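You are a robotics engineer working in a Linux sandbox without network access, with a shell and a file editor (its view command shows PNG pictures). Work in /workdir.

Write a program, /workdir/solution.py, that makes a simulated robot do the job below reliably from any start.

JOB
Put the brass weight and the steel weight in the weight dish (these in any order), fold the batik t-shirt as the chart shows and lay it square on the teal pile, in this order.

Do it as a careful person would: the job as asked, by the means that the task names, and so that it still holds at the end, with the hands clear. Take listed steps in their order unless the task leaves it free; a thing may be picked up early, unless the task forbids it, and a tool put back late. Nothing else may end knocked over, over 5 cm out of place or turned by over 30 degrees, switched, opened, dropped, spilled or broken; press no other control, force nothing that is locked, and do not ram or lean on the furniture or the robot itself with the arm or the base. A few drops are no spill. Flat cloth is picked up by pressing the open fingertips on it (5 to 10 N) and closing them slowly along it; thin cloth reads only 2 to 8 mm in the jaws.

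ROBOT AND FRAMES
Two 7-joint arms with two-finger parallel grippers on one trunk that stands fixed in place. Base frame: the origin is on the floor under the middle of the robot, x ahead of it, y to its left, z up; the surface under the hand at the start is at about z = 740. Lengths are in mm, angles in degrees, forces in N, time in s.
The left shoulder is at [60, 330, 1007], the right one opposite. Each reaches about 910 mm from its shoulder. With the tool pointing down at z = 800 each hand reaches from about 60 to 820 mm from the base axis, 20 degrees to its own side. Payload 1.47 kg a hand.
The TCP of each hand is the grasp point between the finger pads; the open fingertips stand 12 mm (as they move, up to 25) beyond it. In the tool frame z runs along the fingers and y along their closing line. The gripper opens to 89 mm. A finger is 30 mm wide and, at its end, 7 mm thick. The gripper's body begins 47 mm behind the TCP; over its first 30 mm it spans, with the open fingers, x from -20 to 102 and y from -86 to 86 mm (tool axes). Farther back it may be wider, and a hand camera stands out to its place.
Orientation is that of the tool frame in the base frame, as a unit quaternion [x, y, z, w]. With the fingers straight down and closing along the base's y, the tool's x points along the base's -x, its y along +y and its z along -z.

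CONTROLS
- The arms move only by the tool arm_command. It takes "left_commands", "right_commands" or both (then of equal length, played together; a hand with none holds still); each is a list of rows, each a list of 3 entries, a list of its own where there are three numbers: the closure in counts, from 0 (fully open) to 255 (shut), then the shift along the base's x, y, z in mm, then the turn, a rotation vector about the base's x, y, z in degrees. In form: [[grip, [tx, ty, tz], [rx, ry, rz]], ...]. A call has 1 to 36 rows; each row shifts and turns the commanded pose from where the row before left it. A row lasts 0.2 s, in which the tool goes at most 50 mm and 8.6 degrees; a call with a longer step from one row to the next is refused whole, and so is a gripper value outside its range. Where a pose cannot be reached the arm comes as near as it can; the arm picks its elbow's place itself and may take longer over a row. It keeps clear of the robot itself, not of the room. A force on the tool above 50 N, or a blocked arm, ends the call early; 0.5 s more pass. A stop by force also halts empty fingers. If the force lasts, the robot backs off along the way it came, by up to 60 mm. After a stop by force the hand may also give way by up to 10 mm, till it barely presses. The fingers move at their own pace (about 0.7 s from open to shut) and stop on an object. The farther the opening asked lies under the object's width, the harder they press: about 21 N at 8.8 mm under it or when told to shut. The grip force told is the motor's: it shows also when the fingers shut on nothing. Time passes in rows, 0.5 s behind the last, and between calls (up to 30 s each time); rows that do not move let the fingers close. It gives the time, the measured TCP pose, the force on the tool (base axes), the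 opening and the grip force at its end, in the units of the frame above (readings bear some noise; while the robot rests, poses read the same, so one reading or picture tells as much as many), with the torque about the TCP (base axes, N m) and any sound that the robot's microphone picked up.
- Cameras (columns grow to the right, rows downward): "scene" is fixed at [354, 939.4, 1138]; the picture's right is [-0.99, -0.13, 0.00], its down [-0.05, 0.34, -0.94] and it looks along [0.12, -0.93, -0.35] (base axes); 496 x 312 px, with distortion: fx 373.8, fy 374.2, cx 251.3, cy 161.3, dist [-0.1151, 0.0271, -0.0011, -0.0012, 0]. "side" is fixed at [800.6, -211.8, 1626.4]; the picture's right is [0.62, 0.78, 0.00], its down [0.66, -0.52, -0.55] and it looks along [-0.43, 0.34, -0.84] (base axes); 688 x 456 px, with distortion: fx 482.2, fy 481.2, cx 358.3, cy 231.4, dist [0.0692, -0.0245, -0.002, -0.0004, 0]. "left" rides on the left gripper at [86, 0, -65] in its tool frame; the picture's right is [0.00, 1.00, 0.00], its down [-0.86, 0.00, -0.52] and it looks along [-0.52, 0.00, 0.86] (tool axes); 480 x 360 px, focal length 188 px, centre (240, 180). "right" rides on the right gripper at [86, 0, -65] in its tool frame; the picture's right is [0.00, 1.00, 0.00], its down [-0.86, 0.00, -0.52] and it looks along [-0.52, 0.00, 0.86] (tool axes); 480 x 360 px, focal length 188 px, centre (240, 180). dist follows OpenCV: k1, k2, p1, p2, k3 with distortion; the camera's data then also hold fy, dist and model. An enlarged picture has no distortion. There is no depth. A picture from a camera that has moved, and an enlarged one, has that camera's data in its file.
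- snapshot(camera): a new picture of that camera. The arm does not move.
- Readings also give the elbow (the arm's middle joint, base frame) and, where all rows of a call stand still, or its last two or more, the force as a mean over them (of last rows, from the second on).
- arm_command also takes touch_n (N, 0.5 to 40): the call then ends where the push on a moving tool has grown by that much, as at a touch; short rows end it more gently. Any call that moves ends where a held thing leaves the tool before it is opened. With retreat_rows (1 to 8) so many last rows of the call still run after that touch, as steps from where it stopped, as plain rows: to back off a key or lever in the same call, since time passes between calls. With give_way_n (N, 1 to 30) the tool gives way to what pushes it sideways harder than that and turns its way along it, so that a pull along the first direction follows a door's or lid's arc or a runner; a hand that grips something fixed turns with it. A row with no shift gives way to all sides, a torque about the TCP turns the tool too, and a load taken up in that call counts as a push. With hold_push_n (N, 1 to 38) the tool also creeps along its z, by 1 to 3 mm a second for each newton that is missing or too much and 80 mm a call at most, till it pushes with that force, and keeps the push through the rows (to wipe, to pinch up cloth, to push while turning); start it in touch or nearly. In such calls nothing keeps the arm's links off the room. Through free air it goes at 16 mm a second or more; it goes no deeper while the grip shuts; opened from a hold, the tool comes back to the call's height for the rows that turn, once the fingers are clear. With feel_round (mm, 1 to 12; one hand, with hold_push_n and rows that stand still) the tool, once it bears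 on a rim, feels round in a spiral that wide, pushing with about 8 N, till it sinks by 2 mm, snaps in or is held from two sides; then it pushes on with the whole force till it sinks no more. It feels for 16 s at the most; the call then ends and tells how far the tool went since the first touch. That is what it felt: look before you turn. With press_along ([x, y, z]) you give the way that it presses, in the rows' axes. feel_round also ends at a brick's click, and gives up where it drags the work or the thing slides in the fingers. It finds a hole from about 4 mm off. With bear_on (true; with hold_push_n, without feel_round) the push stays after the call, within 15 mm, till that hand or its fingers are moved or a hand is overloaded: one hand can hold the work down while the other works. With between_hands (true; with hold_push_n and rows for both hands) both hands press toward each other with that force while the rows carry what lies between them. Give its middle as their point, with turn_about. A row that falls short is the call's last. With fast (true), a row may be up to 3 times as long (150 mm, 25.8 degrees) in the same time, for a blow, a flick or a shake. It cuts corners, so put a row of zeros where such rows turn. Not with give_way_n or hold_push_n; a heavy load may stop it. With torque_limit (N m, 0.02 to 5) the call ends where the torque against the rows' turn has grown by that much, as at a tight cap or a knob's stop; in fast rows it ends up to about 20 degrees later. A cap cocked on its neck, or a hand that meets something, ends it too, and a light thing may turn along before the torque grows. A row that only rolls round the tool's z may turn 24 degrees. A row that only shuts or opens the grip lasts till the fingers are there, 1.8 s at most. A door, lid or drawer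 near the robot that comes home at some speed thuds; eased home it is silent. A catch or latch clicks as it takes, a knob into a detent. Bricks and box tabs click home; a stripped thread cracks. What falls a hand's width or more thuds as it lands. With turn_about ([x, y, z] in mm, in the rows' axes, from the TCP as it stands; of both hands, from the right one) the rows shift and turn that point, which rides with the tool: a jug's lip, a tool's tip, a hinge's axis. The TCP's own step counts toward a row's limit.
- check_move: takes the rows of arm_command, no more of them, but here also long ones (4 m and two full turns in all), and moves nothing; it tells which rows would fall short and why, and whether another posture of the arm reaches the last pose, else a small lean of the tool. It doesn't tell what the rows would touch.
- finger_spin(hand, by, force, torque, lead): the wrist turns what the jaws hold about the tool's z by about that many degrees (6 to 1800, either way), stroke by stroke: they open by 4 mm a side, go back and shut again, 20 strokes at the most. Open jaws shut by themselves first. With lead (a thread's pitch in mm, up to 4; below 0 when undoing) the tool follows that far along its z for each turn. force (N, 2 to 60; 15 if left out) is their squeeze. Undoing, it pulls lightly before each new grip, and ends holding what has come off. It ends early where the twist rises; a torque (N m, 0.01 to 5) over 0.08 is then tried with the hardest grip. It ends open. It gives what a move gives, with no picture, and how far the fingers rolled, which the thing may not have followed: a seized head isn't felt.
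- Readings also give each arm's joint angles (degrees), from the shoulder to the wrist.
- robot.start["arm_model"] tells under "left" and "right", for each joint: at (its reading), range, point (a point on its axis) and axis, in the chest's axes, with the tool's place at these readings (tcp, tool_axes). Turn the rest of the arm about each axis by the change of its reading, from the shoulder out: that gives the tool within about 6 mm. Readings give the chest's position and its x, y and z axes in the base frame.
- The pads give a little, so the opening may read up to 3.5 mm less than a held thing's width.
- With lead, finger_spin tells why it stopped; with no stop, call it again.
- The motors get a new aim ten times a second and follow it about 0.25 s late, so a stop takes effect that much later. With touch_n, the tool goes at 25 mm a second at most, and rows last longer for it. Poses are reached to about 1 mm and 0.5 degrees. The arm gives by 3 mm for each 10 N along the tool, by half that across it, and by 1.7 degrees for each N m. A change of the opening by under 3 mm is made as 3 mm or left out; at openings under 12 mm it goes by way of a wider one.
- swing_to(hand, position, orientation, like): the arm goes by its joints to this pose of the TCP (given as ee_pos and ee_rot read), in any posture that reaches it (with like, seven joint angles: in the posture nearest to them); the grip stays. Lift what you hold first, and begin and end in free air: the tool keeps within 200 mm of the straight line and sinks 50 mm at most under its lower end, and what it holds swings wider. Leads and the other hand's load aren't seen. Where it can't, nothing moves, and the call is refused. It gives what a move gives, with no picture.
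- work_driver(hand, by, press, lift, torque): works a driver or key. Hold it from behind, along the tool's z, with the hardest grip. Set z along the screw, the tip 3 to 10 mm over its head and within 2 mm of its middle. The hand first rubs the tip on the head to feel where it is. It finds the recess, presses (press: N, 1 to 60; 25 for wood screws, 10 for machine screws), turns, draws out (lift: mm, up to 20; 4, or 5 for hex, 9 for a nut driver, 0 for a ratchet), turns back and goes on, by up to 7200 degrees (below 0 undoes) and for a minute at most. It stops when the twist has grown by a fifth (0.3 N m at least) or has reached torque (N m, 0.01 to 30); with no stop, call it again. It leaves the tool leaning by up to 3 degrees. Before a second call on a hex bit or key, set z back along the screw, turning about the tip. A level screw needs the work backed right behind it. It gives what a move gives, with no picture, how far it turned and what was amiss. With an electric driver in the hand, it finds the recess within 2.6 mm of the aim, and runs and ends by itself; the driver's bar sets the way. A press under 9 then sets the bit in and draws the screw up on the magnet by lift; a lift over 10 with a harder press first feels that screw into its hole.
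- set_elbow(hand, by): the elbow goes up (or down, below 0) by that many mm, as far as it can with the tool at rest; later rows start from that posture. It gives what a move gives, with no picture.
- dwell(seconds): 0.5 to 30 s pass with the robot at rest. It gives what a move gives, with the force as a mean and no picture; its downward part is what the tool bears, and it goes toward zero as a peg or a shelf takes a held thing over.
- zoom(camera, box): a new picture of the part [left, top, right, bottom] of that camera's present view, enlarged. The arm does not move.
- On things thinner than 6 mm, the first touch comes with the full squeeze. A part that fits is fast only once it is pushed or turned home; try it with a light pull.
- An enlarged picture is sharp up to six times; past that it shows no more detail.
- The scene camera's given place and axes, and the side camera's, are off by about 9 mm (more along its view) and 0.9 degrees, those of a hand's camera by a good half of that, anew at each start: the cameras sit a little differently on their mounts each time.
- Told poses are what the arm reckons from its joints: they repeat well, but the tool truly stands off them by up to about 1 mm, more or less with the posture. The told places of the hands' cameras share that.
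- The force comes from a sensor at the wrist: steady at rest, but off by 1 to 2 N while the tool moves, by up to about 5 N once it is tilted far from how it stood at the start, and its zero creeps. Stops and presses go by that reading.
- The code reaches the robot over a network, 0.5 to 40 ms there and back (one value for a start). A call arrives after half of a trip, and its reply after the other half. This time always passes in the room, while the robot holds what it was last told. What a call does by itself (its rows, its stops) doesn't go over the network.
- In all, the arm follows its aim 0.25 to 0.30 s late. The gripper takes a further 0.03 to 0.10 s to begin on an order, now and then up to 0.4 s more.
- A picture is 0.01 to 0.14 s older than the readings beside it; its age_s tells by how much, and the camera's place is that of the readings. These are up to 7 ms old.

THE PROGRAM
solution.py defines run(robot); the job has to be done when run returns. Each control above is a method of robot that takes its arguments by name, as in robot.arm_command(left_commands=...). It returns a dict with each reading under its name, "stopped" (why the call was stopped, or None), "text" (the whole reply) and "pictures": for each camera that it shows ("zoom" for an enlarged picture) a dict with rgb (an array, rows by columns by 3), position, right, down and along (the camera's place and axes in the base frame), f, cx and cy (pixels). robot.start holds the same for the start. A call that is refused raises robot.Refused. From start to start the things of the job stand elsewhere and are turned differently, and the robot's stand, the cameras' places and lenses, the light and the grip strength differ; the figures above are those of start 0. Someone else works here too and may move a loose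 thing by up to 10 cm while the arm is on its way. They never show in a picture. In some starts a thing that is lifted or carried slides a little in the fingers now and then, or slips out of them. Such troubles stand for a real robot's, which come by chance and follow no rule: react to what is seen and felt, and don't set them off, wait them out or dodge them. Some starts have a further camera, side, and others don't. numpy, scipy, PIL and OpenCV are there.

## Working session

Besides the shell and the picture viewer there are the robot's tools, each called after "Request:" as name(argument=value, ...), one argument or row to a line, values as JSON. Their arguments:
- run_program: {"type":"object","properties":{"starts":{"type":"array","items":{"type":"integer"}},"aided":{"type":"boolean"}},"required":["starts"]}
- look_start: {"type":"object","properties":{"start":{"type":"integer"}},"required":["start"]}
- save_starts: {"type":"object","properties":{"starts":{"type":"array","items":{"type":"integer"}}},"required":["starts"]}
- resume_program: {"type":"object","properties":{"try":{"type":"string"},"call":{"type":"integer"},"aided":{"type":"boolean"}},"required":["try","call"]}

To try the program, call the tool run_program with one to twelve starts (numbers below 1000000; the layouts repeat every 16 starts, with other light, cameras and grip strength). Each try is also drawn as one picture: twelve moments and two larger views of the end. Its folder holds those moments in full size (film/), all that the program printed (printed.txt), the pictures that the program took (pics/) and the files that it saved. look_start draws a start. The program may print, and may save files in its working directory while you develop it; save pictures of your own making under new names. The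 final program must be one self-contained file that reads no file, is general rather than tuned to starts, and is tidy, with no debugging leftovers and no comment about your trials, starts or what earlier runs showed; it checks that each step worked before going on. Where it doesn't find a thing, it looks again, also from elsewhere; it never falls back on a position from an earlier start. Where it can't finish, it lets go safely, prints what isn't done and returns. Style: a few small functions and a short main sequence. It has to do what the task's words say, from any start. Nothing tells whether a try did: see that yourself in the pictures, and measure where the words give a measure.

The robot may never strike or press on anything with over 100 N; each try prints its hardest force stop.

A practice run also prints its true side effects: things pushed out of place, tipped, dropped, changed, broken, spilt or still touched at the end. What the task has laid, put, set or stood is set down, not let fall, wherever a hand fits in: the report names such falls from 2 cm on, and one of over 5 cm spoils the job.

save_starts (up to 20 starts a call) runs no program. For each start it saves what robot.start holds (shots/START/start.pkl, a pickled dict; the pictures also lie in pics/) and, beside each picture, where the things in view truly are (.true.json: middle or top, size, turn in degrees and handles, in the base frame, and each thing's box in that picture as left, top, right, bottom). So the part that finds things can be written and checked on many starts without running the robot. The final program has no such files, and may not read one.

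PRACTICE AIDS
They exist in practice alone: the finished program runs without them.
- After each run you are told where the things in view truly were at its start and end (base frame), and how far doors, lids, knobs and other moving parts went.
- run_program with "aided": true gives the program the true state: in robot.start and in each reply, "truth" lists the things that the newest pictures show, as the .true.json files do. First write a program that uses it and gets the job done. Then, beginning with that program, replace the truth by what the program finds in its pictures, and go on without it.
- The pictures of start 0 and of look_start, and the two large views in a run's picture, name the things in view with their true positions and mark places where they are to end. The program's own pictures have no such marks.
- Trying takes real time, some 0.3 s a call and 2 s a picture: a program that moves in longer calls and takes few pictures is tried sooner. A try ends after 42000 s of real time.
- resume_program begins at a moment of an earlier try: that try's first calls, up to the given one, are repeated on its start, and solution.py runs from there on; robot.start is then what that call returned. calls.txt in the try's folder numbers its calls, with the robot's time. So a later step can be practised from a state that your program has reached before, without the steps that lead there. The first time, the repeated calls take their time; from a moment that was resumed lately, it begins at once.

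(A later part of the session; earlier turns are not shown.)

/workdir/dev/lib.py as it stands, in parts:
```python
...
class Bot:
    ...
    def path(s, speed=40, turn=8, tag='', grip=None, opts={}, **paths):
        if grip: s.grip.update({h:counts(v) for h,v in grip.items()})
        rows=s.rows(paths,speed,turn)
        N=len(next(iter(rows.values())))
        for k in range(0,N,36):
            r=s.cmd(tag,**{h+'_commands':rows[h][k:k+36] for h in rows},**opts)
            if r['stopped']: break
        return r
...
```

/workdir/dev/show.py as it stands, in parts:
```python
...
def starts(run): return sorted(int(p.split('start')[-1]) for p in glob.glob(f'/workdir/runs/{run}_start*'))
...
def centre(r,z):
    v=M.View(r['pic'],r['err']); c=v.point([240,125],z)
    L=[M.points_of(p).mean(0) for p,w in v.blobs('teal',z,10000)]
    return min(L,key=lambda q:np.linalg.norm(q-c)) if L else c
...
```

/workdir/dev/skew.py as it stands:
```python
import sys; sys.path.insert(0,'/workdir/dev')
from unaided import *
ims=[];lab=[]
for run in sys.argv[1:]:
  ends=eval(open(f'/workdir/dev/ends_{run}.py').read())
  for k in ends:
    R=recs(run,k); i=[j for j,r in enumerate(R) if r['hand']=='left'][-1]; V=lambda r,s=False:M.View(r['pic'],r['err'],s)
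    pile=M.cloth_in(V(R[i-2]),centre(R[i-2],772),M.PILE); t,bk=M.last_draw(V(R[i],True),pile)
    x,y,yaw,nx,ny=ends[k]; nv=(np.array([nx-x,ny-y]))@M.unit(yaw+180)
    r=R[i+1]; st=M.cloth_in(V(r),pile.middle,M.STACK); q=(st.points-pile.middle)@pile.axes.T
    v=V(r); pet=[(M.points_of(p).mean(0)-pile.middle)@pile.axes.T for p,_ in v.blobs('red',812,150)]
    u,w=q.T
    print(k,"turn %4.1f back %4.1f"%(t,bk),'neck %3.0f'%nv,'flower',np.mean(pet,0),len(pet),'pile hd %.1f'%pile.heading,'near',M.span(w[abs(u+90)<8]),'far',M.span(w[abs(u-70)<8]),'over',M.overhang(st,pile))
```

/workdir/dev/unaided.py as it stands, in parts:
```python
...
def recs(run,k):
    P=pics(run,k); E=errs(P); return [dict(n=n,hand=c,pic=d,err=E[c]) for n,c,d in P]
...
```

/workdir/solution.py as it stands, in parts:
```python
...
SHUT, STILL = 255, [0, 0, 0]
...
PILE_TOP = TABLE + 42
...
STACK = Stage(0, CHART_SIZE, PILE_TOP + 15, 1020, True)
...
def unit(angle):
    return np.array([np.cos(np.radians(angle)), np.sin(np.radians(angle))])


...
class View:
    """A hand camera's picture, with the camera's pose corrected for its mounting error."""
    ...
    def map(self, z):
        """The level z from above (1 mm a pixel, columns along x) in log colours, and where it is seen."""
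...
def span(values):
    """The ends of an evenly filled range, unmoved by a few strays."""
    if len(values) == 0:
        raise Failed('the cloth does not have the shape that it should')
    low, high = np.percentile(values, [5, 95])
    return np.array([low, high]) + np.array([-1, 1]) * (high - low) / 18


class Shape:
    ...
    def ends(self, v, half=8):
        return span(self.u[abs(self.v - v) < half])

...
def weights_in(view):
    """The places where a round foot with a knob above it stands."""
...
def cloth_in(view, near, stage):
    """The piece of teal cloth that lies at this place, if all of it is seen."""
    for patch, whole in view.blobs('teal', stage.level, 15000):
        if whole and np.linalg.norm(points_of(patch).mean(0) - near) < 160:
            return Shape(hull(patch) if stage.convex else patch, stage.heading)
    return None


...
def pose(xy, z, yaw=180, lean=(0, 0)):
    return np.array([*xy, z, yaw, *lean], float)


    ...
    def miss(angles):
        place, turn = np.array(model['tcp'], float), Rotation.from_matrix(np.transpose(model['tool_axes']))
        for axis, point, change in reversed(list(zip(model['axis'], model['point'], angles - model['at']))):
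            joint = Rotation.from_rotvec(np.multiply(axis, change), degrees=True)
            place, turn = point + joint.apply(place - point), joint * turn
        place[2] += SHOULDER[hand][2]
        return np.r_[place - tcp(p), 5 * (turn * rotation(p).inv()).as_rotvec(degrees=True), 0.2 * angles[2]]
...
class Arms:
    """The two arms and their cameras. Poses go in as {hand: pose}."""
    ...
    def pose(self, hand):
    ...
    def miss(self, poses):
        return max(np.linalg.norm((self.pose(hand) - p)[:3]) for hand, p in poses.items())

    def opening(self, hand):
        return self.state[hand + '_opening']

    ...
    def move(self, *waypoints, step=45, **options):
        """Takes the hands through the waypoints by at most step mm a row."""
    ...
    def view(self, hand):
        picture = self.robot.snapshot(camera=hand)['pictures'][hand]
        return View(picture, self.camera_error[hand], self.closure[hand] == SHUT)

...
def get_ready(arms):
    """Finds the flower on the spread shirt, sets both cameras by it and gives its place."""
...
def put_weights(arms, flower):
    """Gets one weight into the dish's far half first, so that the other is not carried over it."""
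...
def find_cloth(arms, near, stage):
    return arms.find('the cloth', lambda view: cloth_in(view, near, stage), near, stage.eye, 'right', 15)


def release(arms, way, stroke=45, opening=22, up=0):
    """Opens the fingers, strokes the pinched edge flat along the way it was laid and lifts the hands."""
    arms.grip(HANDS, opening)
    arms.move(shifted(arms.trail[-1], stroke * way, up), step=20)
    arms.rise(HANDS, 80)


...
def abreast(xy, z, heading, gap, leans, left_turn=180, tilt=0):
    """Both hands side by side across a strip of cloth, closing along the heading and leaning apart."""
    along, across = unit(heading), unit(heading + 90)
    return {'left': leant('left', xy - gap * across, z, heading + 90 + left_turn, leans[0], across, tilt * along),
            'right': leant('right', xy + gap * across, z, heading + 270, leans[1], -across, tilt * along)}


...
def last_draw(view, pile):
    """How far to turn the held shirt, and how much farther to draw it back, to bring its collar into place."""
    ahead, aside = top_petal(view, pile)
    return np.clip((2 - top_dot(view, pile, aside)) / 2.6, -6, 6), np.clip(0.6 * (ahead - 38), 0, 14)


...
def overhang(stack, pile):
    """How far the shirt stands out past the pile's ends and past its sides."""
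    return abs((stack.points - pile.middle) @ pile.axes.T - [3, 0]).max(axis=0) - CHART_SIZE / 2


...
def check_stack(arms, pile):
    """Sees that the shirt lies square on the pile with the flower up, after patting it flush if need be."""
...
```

View /tmp/e.png

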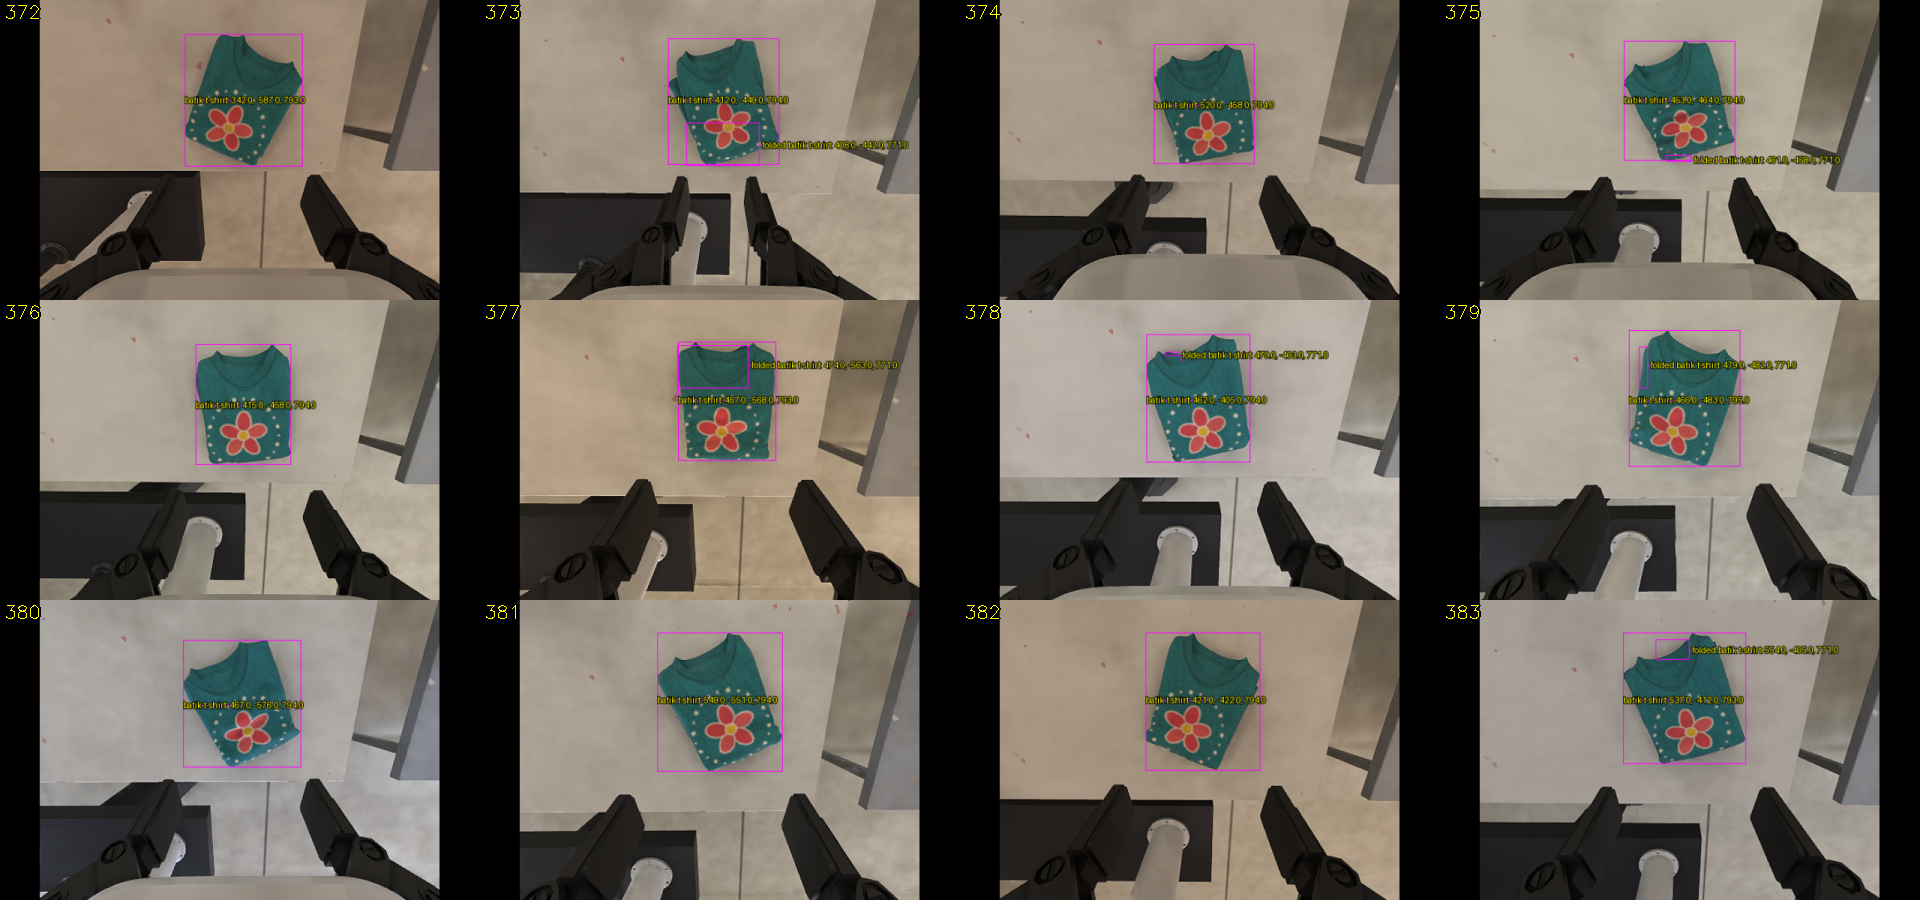

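Request:
run_program(
  starts=[372,373,381,384,385,386,387,388,389,390,391,392],
)

```text
start 372: the program ran to its end; ended at 284 s after 156 calls; force stops 0; side effects: none; picture: runs/035_start372/film.png
truly, at the start (base frame, mm): brass weight middle [280.0, -10.0, 760.0], turned -90.0 degrees; weight dish top [290.0, 200.0, 745.0], turned -90.0 degrees; steel weight middle [385.0, -377.0, 758.0], turned -92.0 degrees; batik t-shirt middle [456.0, -130.0, 742.0], its own corners (two of the hem, then the upper outer ends) [[224.0, 37.0, 742.0], [225.0, -296.0, 744.0], [571.0, -382.0, 743.0], [571.0, 123.0, 743.0]], the middle of its top edge [659.0, -130.0, 742.0], 100% lying open; weight dish middle [290.0, 200.0, 751.0], turned -90.0 degrees
truly, at the end (base frame, mm): brass weight middle [294.0, 229.0, 763.0], turned -90.0 degrees; weight dish top [290.0, 200.0, 745.0], turned -90.0 degrees; steel weight middle [289.0, 172.0, 763.0], turned -92.0 degrees; batik t-shirt middle [340.0, -584.0, 793.0], its own corners (two of the hem, then the upper outer ends) [[458.0, -591.0, 792.0], [410.0, -668.0, 786.0], [389.0, -547.0, 791.0], [351.0, -658.0, 798.0]], the middle of its top edge [445.0, -631.0, 784.0], 27% lying open; folded batik t-shirt middle [352.0, -591.0, 771.0], turned -115.0 degrees; folded batik t-shirt middle [360.0, -589.0, 750.0], turned -116.0 degrees; weight dish middle [290.0, 200.0, 751.0], turned -90.0 degrees

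start 373: the program ran to its end; ended at 303 s after 165 calls; force stops 0; side effects: none; picture: runs/035_start373/film.png
truly, at the start (base frame, mm): brass weight middle [399.0, 202.0, 758.0], turned -124.0 degrees; weight dish top [290.0, 300.0, 745.0], turned -90.0 degrees; steel weight middle [333.0, -250.0, 758.0], turned -97.0 degrees; batik t-shirt middle [456.0, -30.0, 742.0], its own corners (two of the hem, then the upper outer ends) [[225.0, 137.0, 742.0], [225.0, -196.0, 742.0], [571.0, -282.0, 743.0], [571.0, 223.0, 743.0]], the middle of its top edge [659.0, -30.0, 742.0], 100% lying open; weight dish middle [290.0, 300.0, 751.0], turned -90.0 degrees; folded batik t-shirt middle [414.0, -432.0, 771.0], turned -68.0 degrees; folded batik t-shirt middle [422.0, -424.0, 750.0], turned -70.0 degrees; folding chart middle [825.0, -131.0, 873.0], turned -102.0 degrees
truly, at the end (base frame, mm): brass weight middle [291.0, 328.0, 763.0], turned -124.0 degrees; weight dish top [290.0, 300.0, 745.0], turned -90.0 degrees; steel weight middle [291.0, 272.0, 763.0], turned -97.0 degrees; batik t-shirt middle [393.0, -447.0, 793.0], its own corners (two of the hem, then the upper outer ends) [[491.0, -383.0, 787.0], [505.0, -472.0, 797.0], [406.0, -392.0, 791.0], [435.0, -508.0, 798.0]], the middle of its top edge [503.0, -413.0, 786.0], 27% lying open; folded batik t-shirt middle [408.0, -439.0, 771.0], turned -71.0 degrees; folded batik t-shirt middle [417.0, -434.0, 750.0], turned -71.0 degrees; weight dish middle [290.0, 300.0, 751.0], turned -90.0 degrees

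start 381: the program ran to its end; ended at 297 s after 158 calls; force stops 0; side effects: none; picture: runs/035_start381/film.png
truly, at the start (base frame, mm): brass weight middle [446.0, 135.0, 758.0], turned -84.0 degrees; weight dish top [390.0, 250.0, 745.0], turned -90.0 degrees; steel weight middle [381.0, -200.0, 760.0], turned -81.0 degrees; batik t-shirt middle [556.0, -80.0, 742.0], its own corners (two of the hem, then the upper outer ends) [[325.0, 87.0, 742.0], [325.0, -246.0, 743.0], [671.0, -332.0, 743.0], [671.0, 173.0, 743.0]], the middle of its top edge [759.0, -80.0, 742.0], 100% lying open; weight dish middle [390.0, 250.0, 751.0], turned -90.0 degrees
truly, at the end (base frame, mm): brass weight middle [389.0, 277.0, 763.0], turned -83.0 degrees; weight dish top [390.0, 250.0, 745.0], turned -90.0 degrees; steel weight middle [390.0, 222.0, 763.0], turned -81.0 degrees; batik t-shirt middle [550.0, -549.0, 794.0], its own corners (two of the hem, then the upper outer ends) [[623.0, -473.0, 792.0], [655.0, -543.0, 787.0], [559.0, -487.0, 793.0], [611.0, -592.0, 801.0]], the middle of its top edge [652.0, -492.0, 783.0], 27% lying open; folded batik t-shirt middle [560.0, -541.0, 771.0], turned -64.0 degrees; folded batik t-shirt middle [566.0, -538.0, 750.0], turned -64.0 degrees; weight dish middle [390.0, 250.0, 751.0], turned -90.0 degrees

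start 384: the program ran to its end; ended at 291 s after 156 calls; force stops 0; side effects: none; picture: runs/035_start384/film.png
truly, at the start (base frame, mm): brass weight middle [390.0, 250.0, 758.0], turned -77.0 degrees; weight dish top [290.0, 350.0, 745.0], turned -90.0 degrees; steel weight middle [391.0, -211.0, 758.0], turned -109.0 degrees; batik t-shirt middle [456.0, 20.0, 742.0], its own corners (two of the hem, then the upper outer ends) [[224.0, 187.0, 742.0], [225.0, -146.0, 744.0], [571.0, -232.0, 743.0], [571.0, 273.0, 743.0]], the middle of its top edge [659.0, 20.0, 742.0], 100% lying open; weight dish middle [290.0, 350.0, 751.0], turned -90.0 degrees; folded batik t-shirt middle [345.0, -390.0, 771.0], turned -100.0 degrees; folded batik t-shirt middle [355.0, -393.0, 750.0], turned -103.0 degrees; folding chart middle [793.0, 91.0, 873.0], turned -94.0 degrees
truly, at the end (base frame, mm): brass weight middle [291.0, 378.0, 763.0], turned -77.0 degrees; weight dish top [290.0, 350.0, 745.0], turned -90.0 degrees; steel weight middle [292.0, 321.0, 763.0], turned -109.0 degrees; batik t-shirt middle [327.0, -391.0, 793.0], its own corners (two of the hem, then the upper outer ends) [[454.0, -358.0, 794.0], [417.0, -447.0, 788.0], [367.0, -344.0, 791.0], [339.0, -458.0, 797.0]], the middle of its top edge [436.0, -418.0, 786.0], 27% lying open; weight dish middle [290.0, 350.0, 751.0], turned -90.0 degrees; folded batik t-shirt middle [343.0, -394.0, 771.0], turned -103.0 degrees; folded batik t-shirt middle [351.0, -399.0, 750.0], turned -103.0 degrees

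start 385: the program ran to its end; ended at 322 s after 165 calls; force stops 0; side effects: none; picture: runs/035_start385/film.png
truly, at the start (base frame, mm): brass weight middle [386.0, -13.0, 760.0], turned -96.0 degrees; weight dish top [390.0, 200.0, 745.0], turned -90.0 degrees; steel weight middle [491.0, -357.0, 758.0], turned -71.0 degrees; batik t-shirt middle [556.0, -130.0, 742.0], its own corners (two of the hem, then the upper outer ends) [[324.0, 37.0, 742.0], [325.0, -296.0, 742.0], [671.0, -382.0, 743.0], [671.0, 123.0, 743.0]], the middle of its top edge [759.0, -130.0, 742.0], 100% lying open; weight dish middle [390.0, 200.0, 751.0], turned -90.0 degrees
truly, at the end (base frame, mm): brass weight middle [392.0, 229.0, 763.0], turned -96.0 degrees; weight dish top [390.0, 200.0, 745.0], turned -90.0 degrees; steel weight middle [391.0, 172.0, 763.0], turned -72.0 degrees; batik t-shirt middle [499.0, -605.0, 793.0], its own corners (two of the hem, then the upper outer ends) [[597.0, -533.0, 791.0], [606.0, -616.0, 793.0], [516.0, -547.0, 791.0], [542.0, -657.0, 795.0]], the middle of its top edge [611.0, -591.0, 789.0], 27% lying open; folded batik t-shirt middle [514.0, -602.0, 771.0], turned -82.0 degrees; folded batik t-shirt middle [526.0, -587.0, 750.0], turned -80.0 degrees; weight dish middle [390.0, 200.0, 751.0], turned -90.0 degrees

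start 386: the program ran to its end; ended at 344 s after 184 calls; force stops 0; side effects: none; picture: runs/035_start386/film.png
truly, at the start (base frame, mm): brass weight middle [275.0, -15.0, 760.0], turned -94.0 degrees; weight dish top [290.0, 200.0, 745.0], turned -90.0 degrees; steel weight middle [392.0, -367.0, 758.0], turned -105.0 degrees; batik t-shirt middle [456.0, -130.0, 742.0], its own corners (two of the hem, then the upper outer ends) [[224.0, 37.0, 742.0], [225.0, -296.0, 742.0], [571.0, -382.0, 743.0], [571.0, 123.0, 743.0]], the middle of its top edge [659.0, -130.0, 742.0], 100% lying open; weight dish middle [290.0, 200.0, 751.0], turned -90.0 degrees; folded batik t-shirt middle [446.0, -546.0, 771.0], turned -108.0 degrees; folded batik t-shirt middle [455.0, -544.0, 750.0], turned -111.0 degrees
truly, at the end (base frame, mm): brass weight middle [292.0, 228.0, 763.0], turned -94.0 degrees; weight dish top [290.0, 200.0, 745.0], turned -90.0 degrees; steel weight middle [290.0, 173.0, 763.0], turned -94.0 degrees; batik t-shirt middle [428.0, -543.0, 793.0], its own corners (two of the hem, then the upper outer ends) [[546.0, -532.0, 786.0], [508.0, -620.0, 792.0], [472.0, -500.0, 791.0], [445.0, -608.0, 796.0]], the middle of its top edge [535.0, -585.0, 785.0], 27% lying open; folded batik t-shirt middle [436.0, -548.0, 771.0], turned -111.0 degrees; folded batik t-shirt middle [444.0, -548.0, 750.0], turned -111.0 degrees; weight dish middle [290.0, 200.0, 751.0], turned -90.0 degrees

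start 387: the program ran to its end; ended at 303 s after 167 calls; force stops 0; side effects: none; picture: runs/035_start387/film.png
truly, at the start (base frame, mm): brass weight middle [279.0, 132.0, 760.0], turned -89.0 degrees; weight dish top [290.0, 350.0, 745.0], turned -90.0 degrees; steel weight middle [313.0, -195.0, 758.0], turned -89.0 degrees; batik t-shirt middle [456.0, 20.0, 742.0], its own corners (two of the hem, then the upper outer ends) [[224.0, 187.0, 742.0], [225.0, -146.0, 742.0], [571.0, -232.0, 743.0], [571.0, 273.0, 743.0]], the middle of its top edge [659.0, 20.0, 742.0], 100% lying open; weight dish middle [290.0, 350.0, 751.0], turned -90.0 degrees; folding chart middle [784.0, 94.0, 873.0], turned -92.0 degrees; folded batik t-shirt middle [471.0, -434.0, 771.0], turned -115.0 degrees; folded batik t-shirt middle [480.0, -429.0, 750.0], turned -118.0 degrees
truly, at the end (base frame, mm): brass weight middle [292.0, 378.0, 763.0], turned -89.0 degrees; weight dish top [290.0, 350.0, 745.0], turned -90.0 degrees; steel weight middle [291.0, 323.0, 763.0], turned -90.0 degrees; batik t-shirt middle [450.0, -433.0, 792.0], its own corners (two of the hem, then the upper outer ends) [[567.0, -462.0, 793.0], [522.0, -514.0, 790.0], [498.0, -399.0, 791.0], [447.0, -507.0, 795.0]], the middle of its top edge [551.0, -482.0, 790.0], 27% lying open; weight dish middle [290.0, 350.0, 751.0], turned -90.0 degrees; folded batik t-shirt middle [469.0, -438.0, 771.0], turned -117.0 degrees; folded batik t-shirt middle [476.0, -436.0, 750.0], turned -118.0 degrees

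start 388: the program ran to its end; ended at 317 s after 165 calls; force stops 0; side effects: none; picture: runs/035_start388/film.png
truly, at the start (base frame, mm): brass weight middle [280.0, -10.0, 760.0], turned -90.0 degrees; weight dish top [290.0, 200.0, 745.0], turned -90.0 degrees; steel weight middle [385.0, -377.0, 758.0], turned -92.0 degrees; batik t-shirt middle [456.0, -130.0, 742.0], its own corners (two of the hem, then the upper outer ends) [[224.0, 37.0, 742.0], [225.0, -296.0, 744.0], [571.0, -382.0, 743.0], [571.0, 123.0, 743.0]], the middle of its top edge [659.0, -130.0, 742.0], 100% lying open; weight dish middle [290.0, 200.0, 751.0], turned -90.0 degrees; folded batik t-shirt middle [358.0, -590.0, 771.0], turned -113.0 degrees
truly, at the end (base frame, mm): brass weight middle [290.0, 228.0, 763.0], turned -90.0 degrees; weight dish top [290.0, 200.0, 745.0], turned -90.0 degrees; steel weight middle [290.0, 172.0, 763.0], turned -93.0 degrees; batik t-shirt middle [343.0, -583.0, 793.0], its own corners (two of the hem, then the upper outer ends) [[462.0, -589.0, 788.0], [424.0, -671.0, 788.0], [380.0, -535.0, 791.0], [348.0, -647.0, 795.0]], the middle of its top edge [446.0, -629.0, 784.0], 27% lying open; folded batik t-shirt middle [352.0, -592.0, 771.0], turned -116.0 degrees; folded batik t-shirt middle [359.0, -589.0, 750.0], turned -116.0 degrees; weight dish middle [290.0, 200.0, 751.0], turned -90.0 degrees

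start 389: the program ran to its end; ended at 290 s after 156 calls; force stops 0; side effects: none; picture: runs/035_start389/film.png
truly, at the start (base frame, mm): brass weight middle [399.0, 202.0, 758.0], turned -124.0 degrees; weight dish top [290.0, 300.0, 745.0], turned -90.0 degrees; steel weight middle [333.0, -250.0, 758.0], turned -97.0 degrees; batik t-shirt middle [456.0, -30.0, 742.0], its own corners (two of the hem, then the upper outer ends) [[225.0, 137.0, 742.0], [225.0, -196.0, 742.0], [571.0, -282.0, 743.0], [571.0, 223.0, 743.0]], the middle of its top edge [659.0, -30.0, 742.0], 100% lying open; weight dish middle [290.0, 300.0, 751.0], turned -90.0 degrees; folding chart middle [825.0, -131.0, 873.0], turned -102.0 degrees; folded batik t-shirt middle [414.0, -432.0, 771.0], turned -68.0 degrees; folded batik t-shirt middle [422.0, -424.0, 750.0], turned -70.0 degrees
truly, at the end (base frame, mm): brass weight middle [290.0, 328.0, 763.0], turned -124.0 degrees; weight dish top [290.0, 300.0, 745.0], turned -90.0 degrees; steel weight middle [289.0, 272.0, 763.0], turned -97.0 degrees; batik t-shirt middle [401.0, -440.0, 793.0], its own corners (two of the hem, then the upper outer ends) [[494.0, -356.0, 790.0], [510.0, -438.0, 789.0], [401.0, -374.0, 791.0], [450.0, -488.0, 797.0]], the middle of its top edge [508.0, -401.0, 788.0], 27% lying open; folded batik t-shirt middle [416.0, -436.0, 771.0], turned -71.0 degrees; folded batik t-shirt middle [424.0, -430.0, 750.0], turned -71.0 degrees; weight dish middle [290.0, 300.0, 751.0], turned -90.0 degrees

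start 390: the program ran to its end; ended at 310 s after 165 calls; force stops 0; side effects: none; picture: runs/035_start390/film.png
truly, at the start (base frame, mm): brass weight middle [469.0, 188.0, 758.0], turned -91.0 degrees; weight dish top [440.0, 300.0, 745.0], turned -90.0 degrees; steel weight middle [449.0, -236.0, 758.0], turned -62.0 degrees; batik t-shirt middle [606.0, -30.0, 742.0], its own corners (two of the hem, then the upper outer ends) [[375.0, 137.0, 742.0], [375.0, -196.0, 742.0], [721.0, -282.0, 743.0], [721.0, 223.0, 743.0]], the middle of its top edge [809.0, -30.0, 742.0], 100% lying open; weight dish middle [440.0, 300.0, 751.0], turned -90.0 degrees; folded batik t-shirt middle [537.0, -445.0, 771.0], turned -73.0 degrees; folded batik t-shirt middle [546.0, -434.0, 750.0], turned -75.0 degrees
truly, at the end (base frame, mm): brass weight middle [440.0, 328.0, 763.0], turned -90.0 degrees; weight dish top [440.0, 300.0, 745.0], turned -90.0 degrees; steel weight middle [442.0, 272.0, 763.0], turned -63.0 degrees; batik t-shirt middle [523.0, -455.0, 793.0], its own corners (two of the hem, then the upper outer ends) [[617.0, -372.0, 791.0], [630.0, -459.0, 793.0], [533.0, -391.0, 791.0], [572.0, -501.0, 796.0]], the middle of its top edge [630.0, -425.0, 787.0], 26% lying open; folded batik t-shirt middle [537.0, -449.0, 771.0], turned -74.0 degrees; folded batik t-shirt middle [547.0, -441.0, 750.0], turned -75.0 degrees; weight dish middle [440.0, 300.0, 751.0], turned -90.0 degrees

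start 391: the program ran to its end; ended at 313 s after 165 calls; force stops 0; side effects: none; picture: runs/035_start391/film.png
truly, at the start (base frame, mm): brass weight middle [331.0, 90.0, 760.0], turned -105.0 degrees; weight dish top [340.0, 300.0, 745.0], turned -90.0 degrees; steel weight middle [354.0, -227.0, 758.0], turned -81.0 degrees; batik t-shirt middle [506.0, -30.0, 742.0], its own corners (two of the hem, then the upper outer ends) [[274.0, 137.0, 742.0], [275.0, -196.0, 742.0], [621.0, -282.0, 743.0], [621.0, 223.0, 743.0]], the middle of its top edge [709.0, -30.0, 742.0], 100% lying open; weight dish middle [340.0, 300.0, 751.0], turned -90.0 degrees; folded batik t-shirt middle [468.0, -449.0, 771.0], turned -65.0 degrees; folded batik t-shirt middle [475.0, -444.0, 750.0], turned -67.0 degrees
truly, at the end (base frame, mm): brass weight middle [340.0, 328.0, 763.0], turned -105.0 degrees; weight dish top [340.0, 300.0, 745.0], turned -90.0 degrees; steel weight middle [340.0, 271.0, 763.0], turned -82.0 degrees; batik t-shirt middle [451.0, -460.0, 794.0], its own corners (two of the hem, then the upper outer ends) [[536.0, -373.0, 790.0], [565.0, -469.0, 786.0], [452.0, -396.0, 791.0], [511.0, -502.0, 798.0]], the middle of its top edge [554.0, -406.0, 784.0], 27% lying open; folded batik t-shirt middle [464.0, -456.0, 771.0], turned -68.0 degrees; weight dish middle [340.0, 300.0, 751.0], turned -90.0 degrees; folded batik t-shirt middle [471.0, -452.0, 750.0], turned -68.0 degrees

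start 392: the program ran to its end; ended at 303 s after 165 calls; force stops 0; side effects: none; picture: runs/035_start392/film.png
truly, at the start (base frame, mm): brass weight middle [391.0, 174.0, 758.0], turned -78.0 degrees; weight dish top [340.0, 300.0, 745.0], turned -90.0 degrees; steel weight middle [328.0, -143.0, 760.0], turned -83.0 degrees; batik t-shirt middle [506.0, -30.0, 742.0], its own corners (two of the hem, then the upper outer ends) [[275.0, 136.0, 742.0], [275.0, -196.0, 743.0], [621.0, -282.0, 743.0], [621.0, 222.0, 743.0]], the middle of its top edge [709.0, -30.0, 742.0], 100% lying open; weight dish middle [340.0, 300.0, 751.0], turned -90.0 degrees; folded batik t-shirt middle [432.0, -450.0, 771.0], turned -80.0 degrees; folded batik t-shirt middle [443.0, -438.0, 750.0], turned -83.0 degrees
truly, at the end (base frame, mm): brass weight middle [341.0, 328.0, 763.0], turned -78.0 degrees; weight dish top [340.0, 300.0, 745.0], turned -90.0 degrees; steel weight middle [340.0, 273.0, 763.0], turned -82.0 degrees; batik t-shirt middle [419.0, -461.0, 793.0], its own corners (two of the hem, then the upper outer ends) [[531.0, -427.0, 791.0], [529.0, -494.0, 792.0], [426.0, -405.0, 791.0], [463.0, -518.0, 799.0]], the middle of its top edge [528.0, -439.0, 792.0], 26% lying open; folded batik t-shirt middle [434.0, -454.0, 771.0], turned -82.0 degrees; weight dish middle [340.0, 300.0, 751.0], turned -90.0 degrees; folded batik t-shirt middle [444.0, -445.0, 750.0], turned -83.0 degrees
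```

```bash
cd /workdir && cp solution.py dev/good035.py && cat > dev/ends_035.py <<'E'
{372:(352,-591,-115,445,-631),373:(408,-439,-71,503,-413),381:(560,-541,-64,652,-492),384:(343,-394,-103,436,-418),385:(514,-602,-82,611,-591),386:(436,-548,-111,535,-585),387:(469,-438,-117,551,-482),388:(352,-592,-116,446,-629),389:(416,-436,-71,508,-401),390:(537,-449,-74,630,-425),391:(464,-456,-68,554,-406),392:(434,-454,-82,528,-439)}
E
python dev/unaided.py 035; python dev/skew.py 035
cat > dev/weights.py <<'E'
import sys; sys.path.insert(0,'/workdir/dev')
from unaided import *
run=sys.argv[1]
for k in (map(int,sys.argv[2:]) if sys.argv[2:] else starts(run)):
    out=[]
    for r in recs(run,k)[15:38]:
        w=M.weights_in(M.View(r['pic'],r['err']))
        if w: out.append(f"{r['n']}{r['hand'][0]}:"+' '.join(str(x.astype(int).tolist()) for x in w))
    print(k,' | '.join(out))
E
python dev/weights.py 035 386 387
```

```text
372 outline [-116.  -91.] [112.  97.] size [228. 188.] neck [101.   3.] turn -0.8
373 outline [-118.  -97.] [113.  93.] size [231. 190.] neck [98. -6.] turn -3.0
381 outline [-114.  -96.] [115.  90.] size [229. 186.] neck [104.   4.] turn 1.0
384 outline [-114.  -95.] [109.  98.] size [223. 193.] neck [96. -2.] turn -0.5
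385 outline [-116.  -94.] [115. 100.] size [231. 194.] neck [98. -3.] turn 3.2
386 outline [-108.  -89.] [118.  93.] size [226. 182.] neck [106.   1.] turn 0.2
387 outline [-122.  -95.] [106.  88.] size [228. 183.] neck [93. -2.] turn -1.2
388 outline [-108.  -87.] [114.  96.] size [222. 183.] neck [101.   8.] turn 1.5
389 outline [-114.  -90.] [111.  96.] size [225. 187.] neck [98.  3.] turn 1.2
390 outline [-118.  -90.] [104.  92.] size [222. 182.] neck [96. -3.] turn -0.5
391 outline [-112.  -88.] [116.  91.] size [229. 179.] neck [102.  13.] turn 0.0
392 outline [-119.  -95.] [106.  88.] size [225. 183.] neck [95.  2.] turn 0.5
372 turn -4.2 back  3.2 neck   3 flower [-49.   7.] 5 pile hd 2.5 near [-85.  89.] far [-91.  96.] over [7. 6.]
373 turn -5.0 back  0.0 neck  -6 flower [-51.  11.] 5 pile hd 2.0 near [-86.  94.] far [-100.   91.] over [ 9. 10.]
381 turn -1.6 back  3.1 neck   4 flower [-40.   1.] 5 pile hd 1.8 near [-90.  85.] far [-96.  90.] over [5. 6.]
384 turn  0.5 back  0.0 neck  -2 flower [-51.   3.] 5 pile hd 2.0 near [-88.  90.] far [-96.  95.] over [6. 6.]
385 turn  4.8 back  0.0 neck  -3 flower [-51.   0.] 5 pile hd 2.2 near [-92.  90.] far [-96. 105.] over [ 7. 15.]
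386 turn -3.2 back  0.0 neck   1 flower [-44.   7.] 5 pile hd 2.8 near [-87.  91.] far [-91. 102.] over [ 2. 12.]
387 turn -2.5 back  0.0 neck  -2 flower [-56.   8.] 5 pile hd 3.5 near [-94.  88.] far [-101.   87.] over [13. 11.]
388 turn -2.9 back  0.0 neck   8 flower [-45.   8.] 5 pile hd 2.0 near [-87.  92.] far [-89. 101.] over [ 4. 12.]
389 turn  1.0 back  0.0 neck   3 flower [-51.   3.] 5 pile hd 1.8 near [-90.  88.] far [-89.  96.] over [4. 5.]
390 turn -2.3 back  0.0 neck  -3 flower [-51.   1.] 5 pile hd 3.0 near [-88.  88.] far [-94.  98.] over [8. 8.]
391 turn -5.6 back  1.0 neck  13 flower [-45.  10.] 5 pile hd 2.5 near [-85.  87.] far [-95.  96.] over [4. 7.]
392 turn -3.6 back  0.0 neck   2 flower [-55.   7.] 5 pile hd 3.5 near [-94.  83.] far [-96.  88.] over [8. 6.]
386 47l:[274, -18] | 50l:[273, -20] | 52l:[273, -18] | 56r:[274, -11] [392, -367] | 60l:[272, -16] | 71l:[291, 228] | 73l:[290, 229] | 76l:[289, 232] | 79r:[387, -368] | 82r:[393, -368] | 94l:[292, 229] | 96l:[290, 229] | 99l:[289, 231] | 102r:[391, -347] | 105r:[392, -347] | 117l:[291, 228] [288, 173] | 119l:[288, 173] [289, 229] | 122r:[288, 179] [290, 234] | 137r:[288, 180] [290, 236] | 150r:[287, 182] [290, 238] | 158l:[292, 179] | 166r:[288, 180] [290, 236]
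387 47l:[277, 128] | 49l:[277, 127] | 52l:[276, 130] | 56r:[277, 135] [314, -196] | 60l:[277, 132] | 71l:[289, 379] | 73l:[290, 378] | 76l:[288, 382] | 80r:[313, -197] | 84l:[313, -196] | 94l:[290, 323] [289, 379] | 97l:[290, 378] [288, 322] | 100r:[288, 326] [289, 382] | 129r:[288, 329] [289, 387] | 145r:[288, 329] | 161r:[287, 330]
```

View /tmp/c.png

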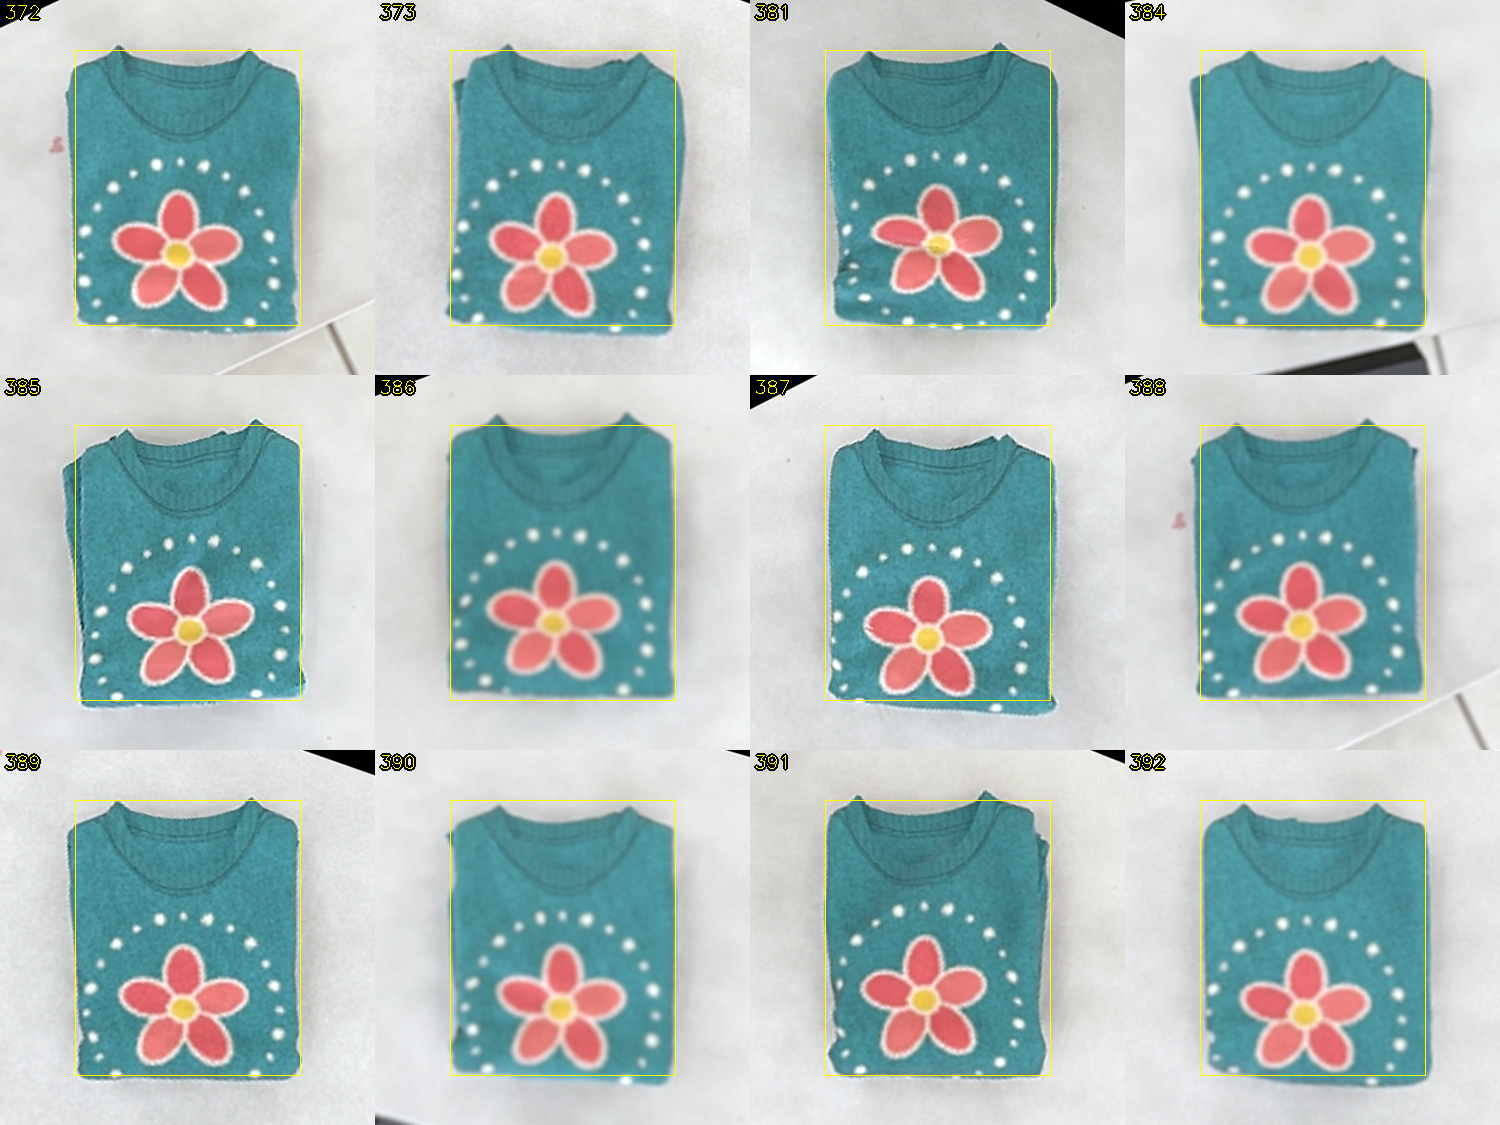

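```bash
cd /workdir && cp dev/good035.py solution.py && cat >> solution.py <<'E'


def run(robot):
    arms = Arms(robot)
    inner = arms.command
    def command(rows, **options):
        try:
            inner(rows, **options)
        finally:
            for hand in rows:
                if options or arms.closure[hand] == SHUT:
                    print(hand, arms.pose(hand)[:3].round(1), arms.opening(hand), arms.state[hand + '_force'], arms.state['stopped'])
    arms.command = command
    put_weights(arms, get_ready(arms))
E
sed -n 50,58p runs/034_start372/calls.txt; sed -n 135,152p runs/034_start373/calls.txt
```

```text
50 87.3 s arm_command
51 89.9 s arm_command
52 91.1 s arm_command
53 92.6 s arm_command
54 93.4 s arm_command
55 94.6 s arm_command
56 94.6 s snapshot
57 95.9 s arm_command
58 95.9 s snapshot
135 254.2 s arm_command
136 257.5 s arm_command
137 259.6 s arm_command
138 260.9 s arm_command
139 260.9 s snapshot
140 262.8 s arm_command
141 263.7 s arm_command
142 265.0 s arm_command
143 266.5 s arm_command
144 268.6 s swing_to
145 271.5 s arm_command
146 271.5 s snapshot
147 273.4 s swing_to
148 275.7 s swing_to
149 276.9 s arm_command
150 278.2 s arm_command
151 279.6 s arm_command
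152 281.4 s arm_command
```

Request:
resume_program(
  try="034_start372",
  call=56,
)

```text
start 372: the program ran to its end; ended at 199 s after 70 calls; force stops 0; side effects: none; picture: runs/036_start372/film.png
truly, at the start (base frame, mm): brass weight middle [280.0, -10.0, 760.0], turned -90.0 degrees; weight dish top [290.0, 200.0, 745.0], turned -90.0 degrees; steel weight middle [385.0, -377.0, 758.0], turned -92.0 degrees; batik t-shirt middle [456.0, -130.0, 742.0], its own corners (two of the hem, then the upper outer ends) [[224.0, 37.0, 742.0], [225.0, -296.0, 744.0], [571.0, -382.0, 743.0], [571.0, 123.0, 743.0]], the middle of its top edge [659.0, -130.0, 742.0], 100% lying open; weight dish middle [290.0, 200.0, 751.0], turned -90.0 degrees
truly, at the end (base frame, mm): brass weight middle [291.0, 228.0, 763.0], turned -91.0 degrees; weight dish top [290.0, 200.0, 745.0], turned -90.0 degrees; steel weight middle [290.0, 172.0, 763.0], turned -93.0 degrees; batik t-shirt middle [456.0, -130.0, 742.0], its own corners (two of the hem, then the upper outer ends) [[224.0, 37.0, 742.0], [225.0, -296.0, 743.0], [571.0, -382.0, 743.0], [571.0, 123.0, 743.0]], the middle of its top edge [659.0, -130.0, 742.0], 100% lying open; weight dish middle [290.0, 200.0, 751.0], turned -90.0 degrees; folded batik t-shirt middle [358.0, -590.0, 771.0], turned -113.0 degrees; folded batik t-shirt middle [367.0, -586.0, 750.0], turned -116.0 degrees
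left [284.3 190.1 761.3] 49.6 [0.1, 0.1, 0.2] None
left [284.1 190.1 761.3] 20.3 [-0.4, 0.3, 1.1] None
left [289.8 228.4 787.6] 20.3 [-0.1, -0.1, -2.2] None
left [290.2 228.2 761.4] 20.3 [0.0, 0.1, -1.5] None
right [ 385.8 -376.9  756.1] 50.0 [0.0, 0.1, 0.3] None
right [ 385.7 -376.9  756. ] 20.3 [0.6, 0.1, 0.2] None
right [288.7 171.6 787.4] 20.3 [-0.2, -0.1, -1.8] None
right [290.7 172.2 762. ] 20.3 [0.2, 0.2, -1.7] None
```

```bash
cd /workdir && python - <<'E'
import sys; sys.path.insert(0,'/workdir/dev')
from unaided import *
R=recs('034',373); i=[j for j,r in enumerate(R) if r['hand']=='left'][-1]
pile=M.cloth_in(M.View(R[i-2]['pic'],R[i-2]['err']),centre(R[i-2],772),M.PILE)
c=M.span(pile.v).mean(); e=pile.ends(c,40)[0]
s=open('dev/good035.py').read()+f'''

def run(robot):
    from types import SimpleNamespace
    arms = Arms(robot)
    arms.camera_error = dict(left=np.array({R[i]['err'].tolist()}), right=np.array({R[i-1]['err'].tolist()}))
    arms.closure = dict(left=SHUT, right=SHUT)
    heading = {float(pile.heading)}
    pile = SimpleNamespace(middle=np.array({pile.middle.tolist()}), heading=heading, axes=np.array([unit(heading), unit(heading + 90)]))
    bite = 55
    def over(ahead, z, turn=0):
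        xy = np.array([{float(e)} + bite - 5 + ahead, {float(c)}]) @ pile.axes
        return abreast(xy, PILE_TOP + z, pile.heading - 180 + turn, 59, (17, 10))
    print('miss', arms.miss(over(36, 0.08 * 163 + 10)))
    turn, back = last_draw(arms.view('left'), pile)
    print('turn', turn, 'back', back)
    arms.move(over(26, 24, turn), over(14, 22, turn), over(-back, 18, turn), step=12)
    release(arms, -pile.axes[0], stroke=bite + 4, opening=30, up=8)
    try:
        check_stack(arms, pile)
    except Failed as why:
        print(why)
    print('overhang', overhang(find_cloth(arms, pile.middle, STACK), pile))
'''
open('solution.py','w').write(s); compile(s,'x','exec'); print(s[-1400:])
E
```

```text
  except Failed as why:
        arms.let_go()
        print(f'Not done: {"; ".join(to_do)} ({why}).')


def run(robot):
    from types import SimpleNamespace
    arms = Arms(robot)
    arms.camera_error = dict(left=np.array([-2.138716424452501, 1.6343006592245504, -6.0700832858151585, -0.05730128610199988, -0.19793758575417433, -0.21751898877332485]), right=np.array([2.461060722133186, -3.250155136079607, -7.948880496512497, -0.3212280549136022, -0.11363216882918467, -0.0913121798492863]))
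    arms.closure = dict(left=SHUT, right=SHUT)
    heading = 2.25
    pile = SimpleNamespace(middle=np.array([403.3335626630988, -279.7638869024034]), heading=heading, axes=np.array([unit(heading), unit(heading + 90)]))
    bite = 55
    def over(ahead, z, turn=0):
        xy = np.array([283.47551663680105 + bite - 5 + ahead, -295.3830004440492]) @ pile.axes
        return abreast(xy, PILE_TOP + z, pile.heading - 180 + turn, 59, (17, 10))
    print('miss', arms.miss(over(36, 0.08 * 163 + 10)))
    turn, back = last_draw(arms.view('left'), pile)
    print('turn', turn, 'back', back)
    arms.move(over(26, 24, turn), over(14, 22, turn), over(-back, 18, turn), step=12)
    release(arms, -pile.axes[0], stroke=bite + 4, opening=30, up=8)
    try:
        check_stack(arms, pile)
    except Failed as why:
        print(why)
    print('overhang', overhang(find_cloth(arms, pile.middle, STACK), pile))
```

Request:
resume_program(
  try="034_start373",
  call=138,
)

```text
start 373: the program ran to its end; ended at 293 s after 20 calls; force stops 0; side effects: tee pile was pushed out of place; picture: runs/037_start373/film.png
truly, at the start (base frame, mm): brass weight middle [399.0, 202.0, 758.0], turned -124.0 degrees; weight dish top [290.0, 300.0, 745.0], turned -90.0 degrees; steel weight middle [333.0, -250.0, 758.0], turned -97.0 degrees; batik t-shirt middle [456.0, -30.0, 742.0], its own corners (two of the hem, then the upper outer ends) [[225.0, 137.0, 742.0], [225.0, -196.0, 742.0], [571.0, -282.0, 743.0], [571.0, 223.0, 743.0]], the middle of its top edge [659.0, -30.0, 742.0], 100% lying open; weight dish middle [290.0, 300.0, 751.0], turned -90.0 degrees; folded batik t-shirt middle [414.0, -432.0, 771.0], turned -68.0 degrees; folded batik t-shirt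 middle [422.0, -424.0, 750.0], turned -70.0 degrees; folding chart middle [825.0, -131.0, 873.0], turned -102.0 degrees
truly, at the end (base frame, mm): brass weight middle [289.0, 328.0, 763.0], turned -124.0 degrees; weight dish top [290.0, 300.0, 745.0], turned -90.0 degrees; steel weight middle [293.0, 272.0, 763.0], turned -97.0 degrees; batik t-shirt middle [394.0, -285.0, 795.0], its own corners (two of the hem, then the upper outer ends) [[498.0, -230.0, 792.0], [491.0, -318.0, 791.0], [421.0, -236.0, 791.0], [420.0, -343.0, 802.0]], the middle of its top edge [516.0, -284.0, 783.0], 27% lying open; folded batik t-shirt middle [405.0, -279.0, 771.0], turned -89.0 degrees; folded batik t-shirt middle [416.0, -276.0, 750.0], turned -89.0 degrees; weight dish middle [290.0, 300.0, 751.0], turned -90.0 degrees
miss 1.2886771516020423
turn 2.752223444081926 back 10.615662243548742
overhang [11.40780754  2.36214698]
```

```bash
cd /workdir && cp dev/good035.py solution.py && cmp solution.py dev/main.py && echo restored; ls runs | tail -2
```

```text
restored
036_start372
037_start373
```

```bash
cd /workdir && cmp solution.py dev/good035.py && cmp solution.py dev/main.py && echo "solution.py = good035" && grep -c "^def run" solution.py && python - <<'E'
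import glob,cv2,numpy as np
a=sorted(glob.glob('runs/037_start373/pics/*_right.png'))[-1]
ims=[cv2.resize(cv2.imread(p)[20:210,150:340],(570,570),interpolation=cv2.INTER_CUBIC) for p in ('runs/034_start373/pics/187_right.png',a)]
cv2.imwrite('/tmp/w.png',np.hstack(ims))
E
```

```text
solution.py = good035
1
```

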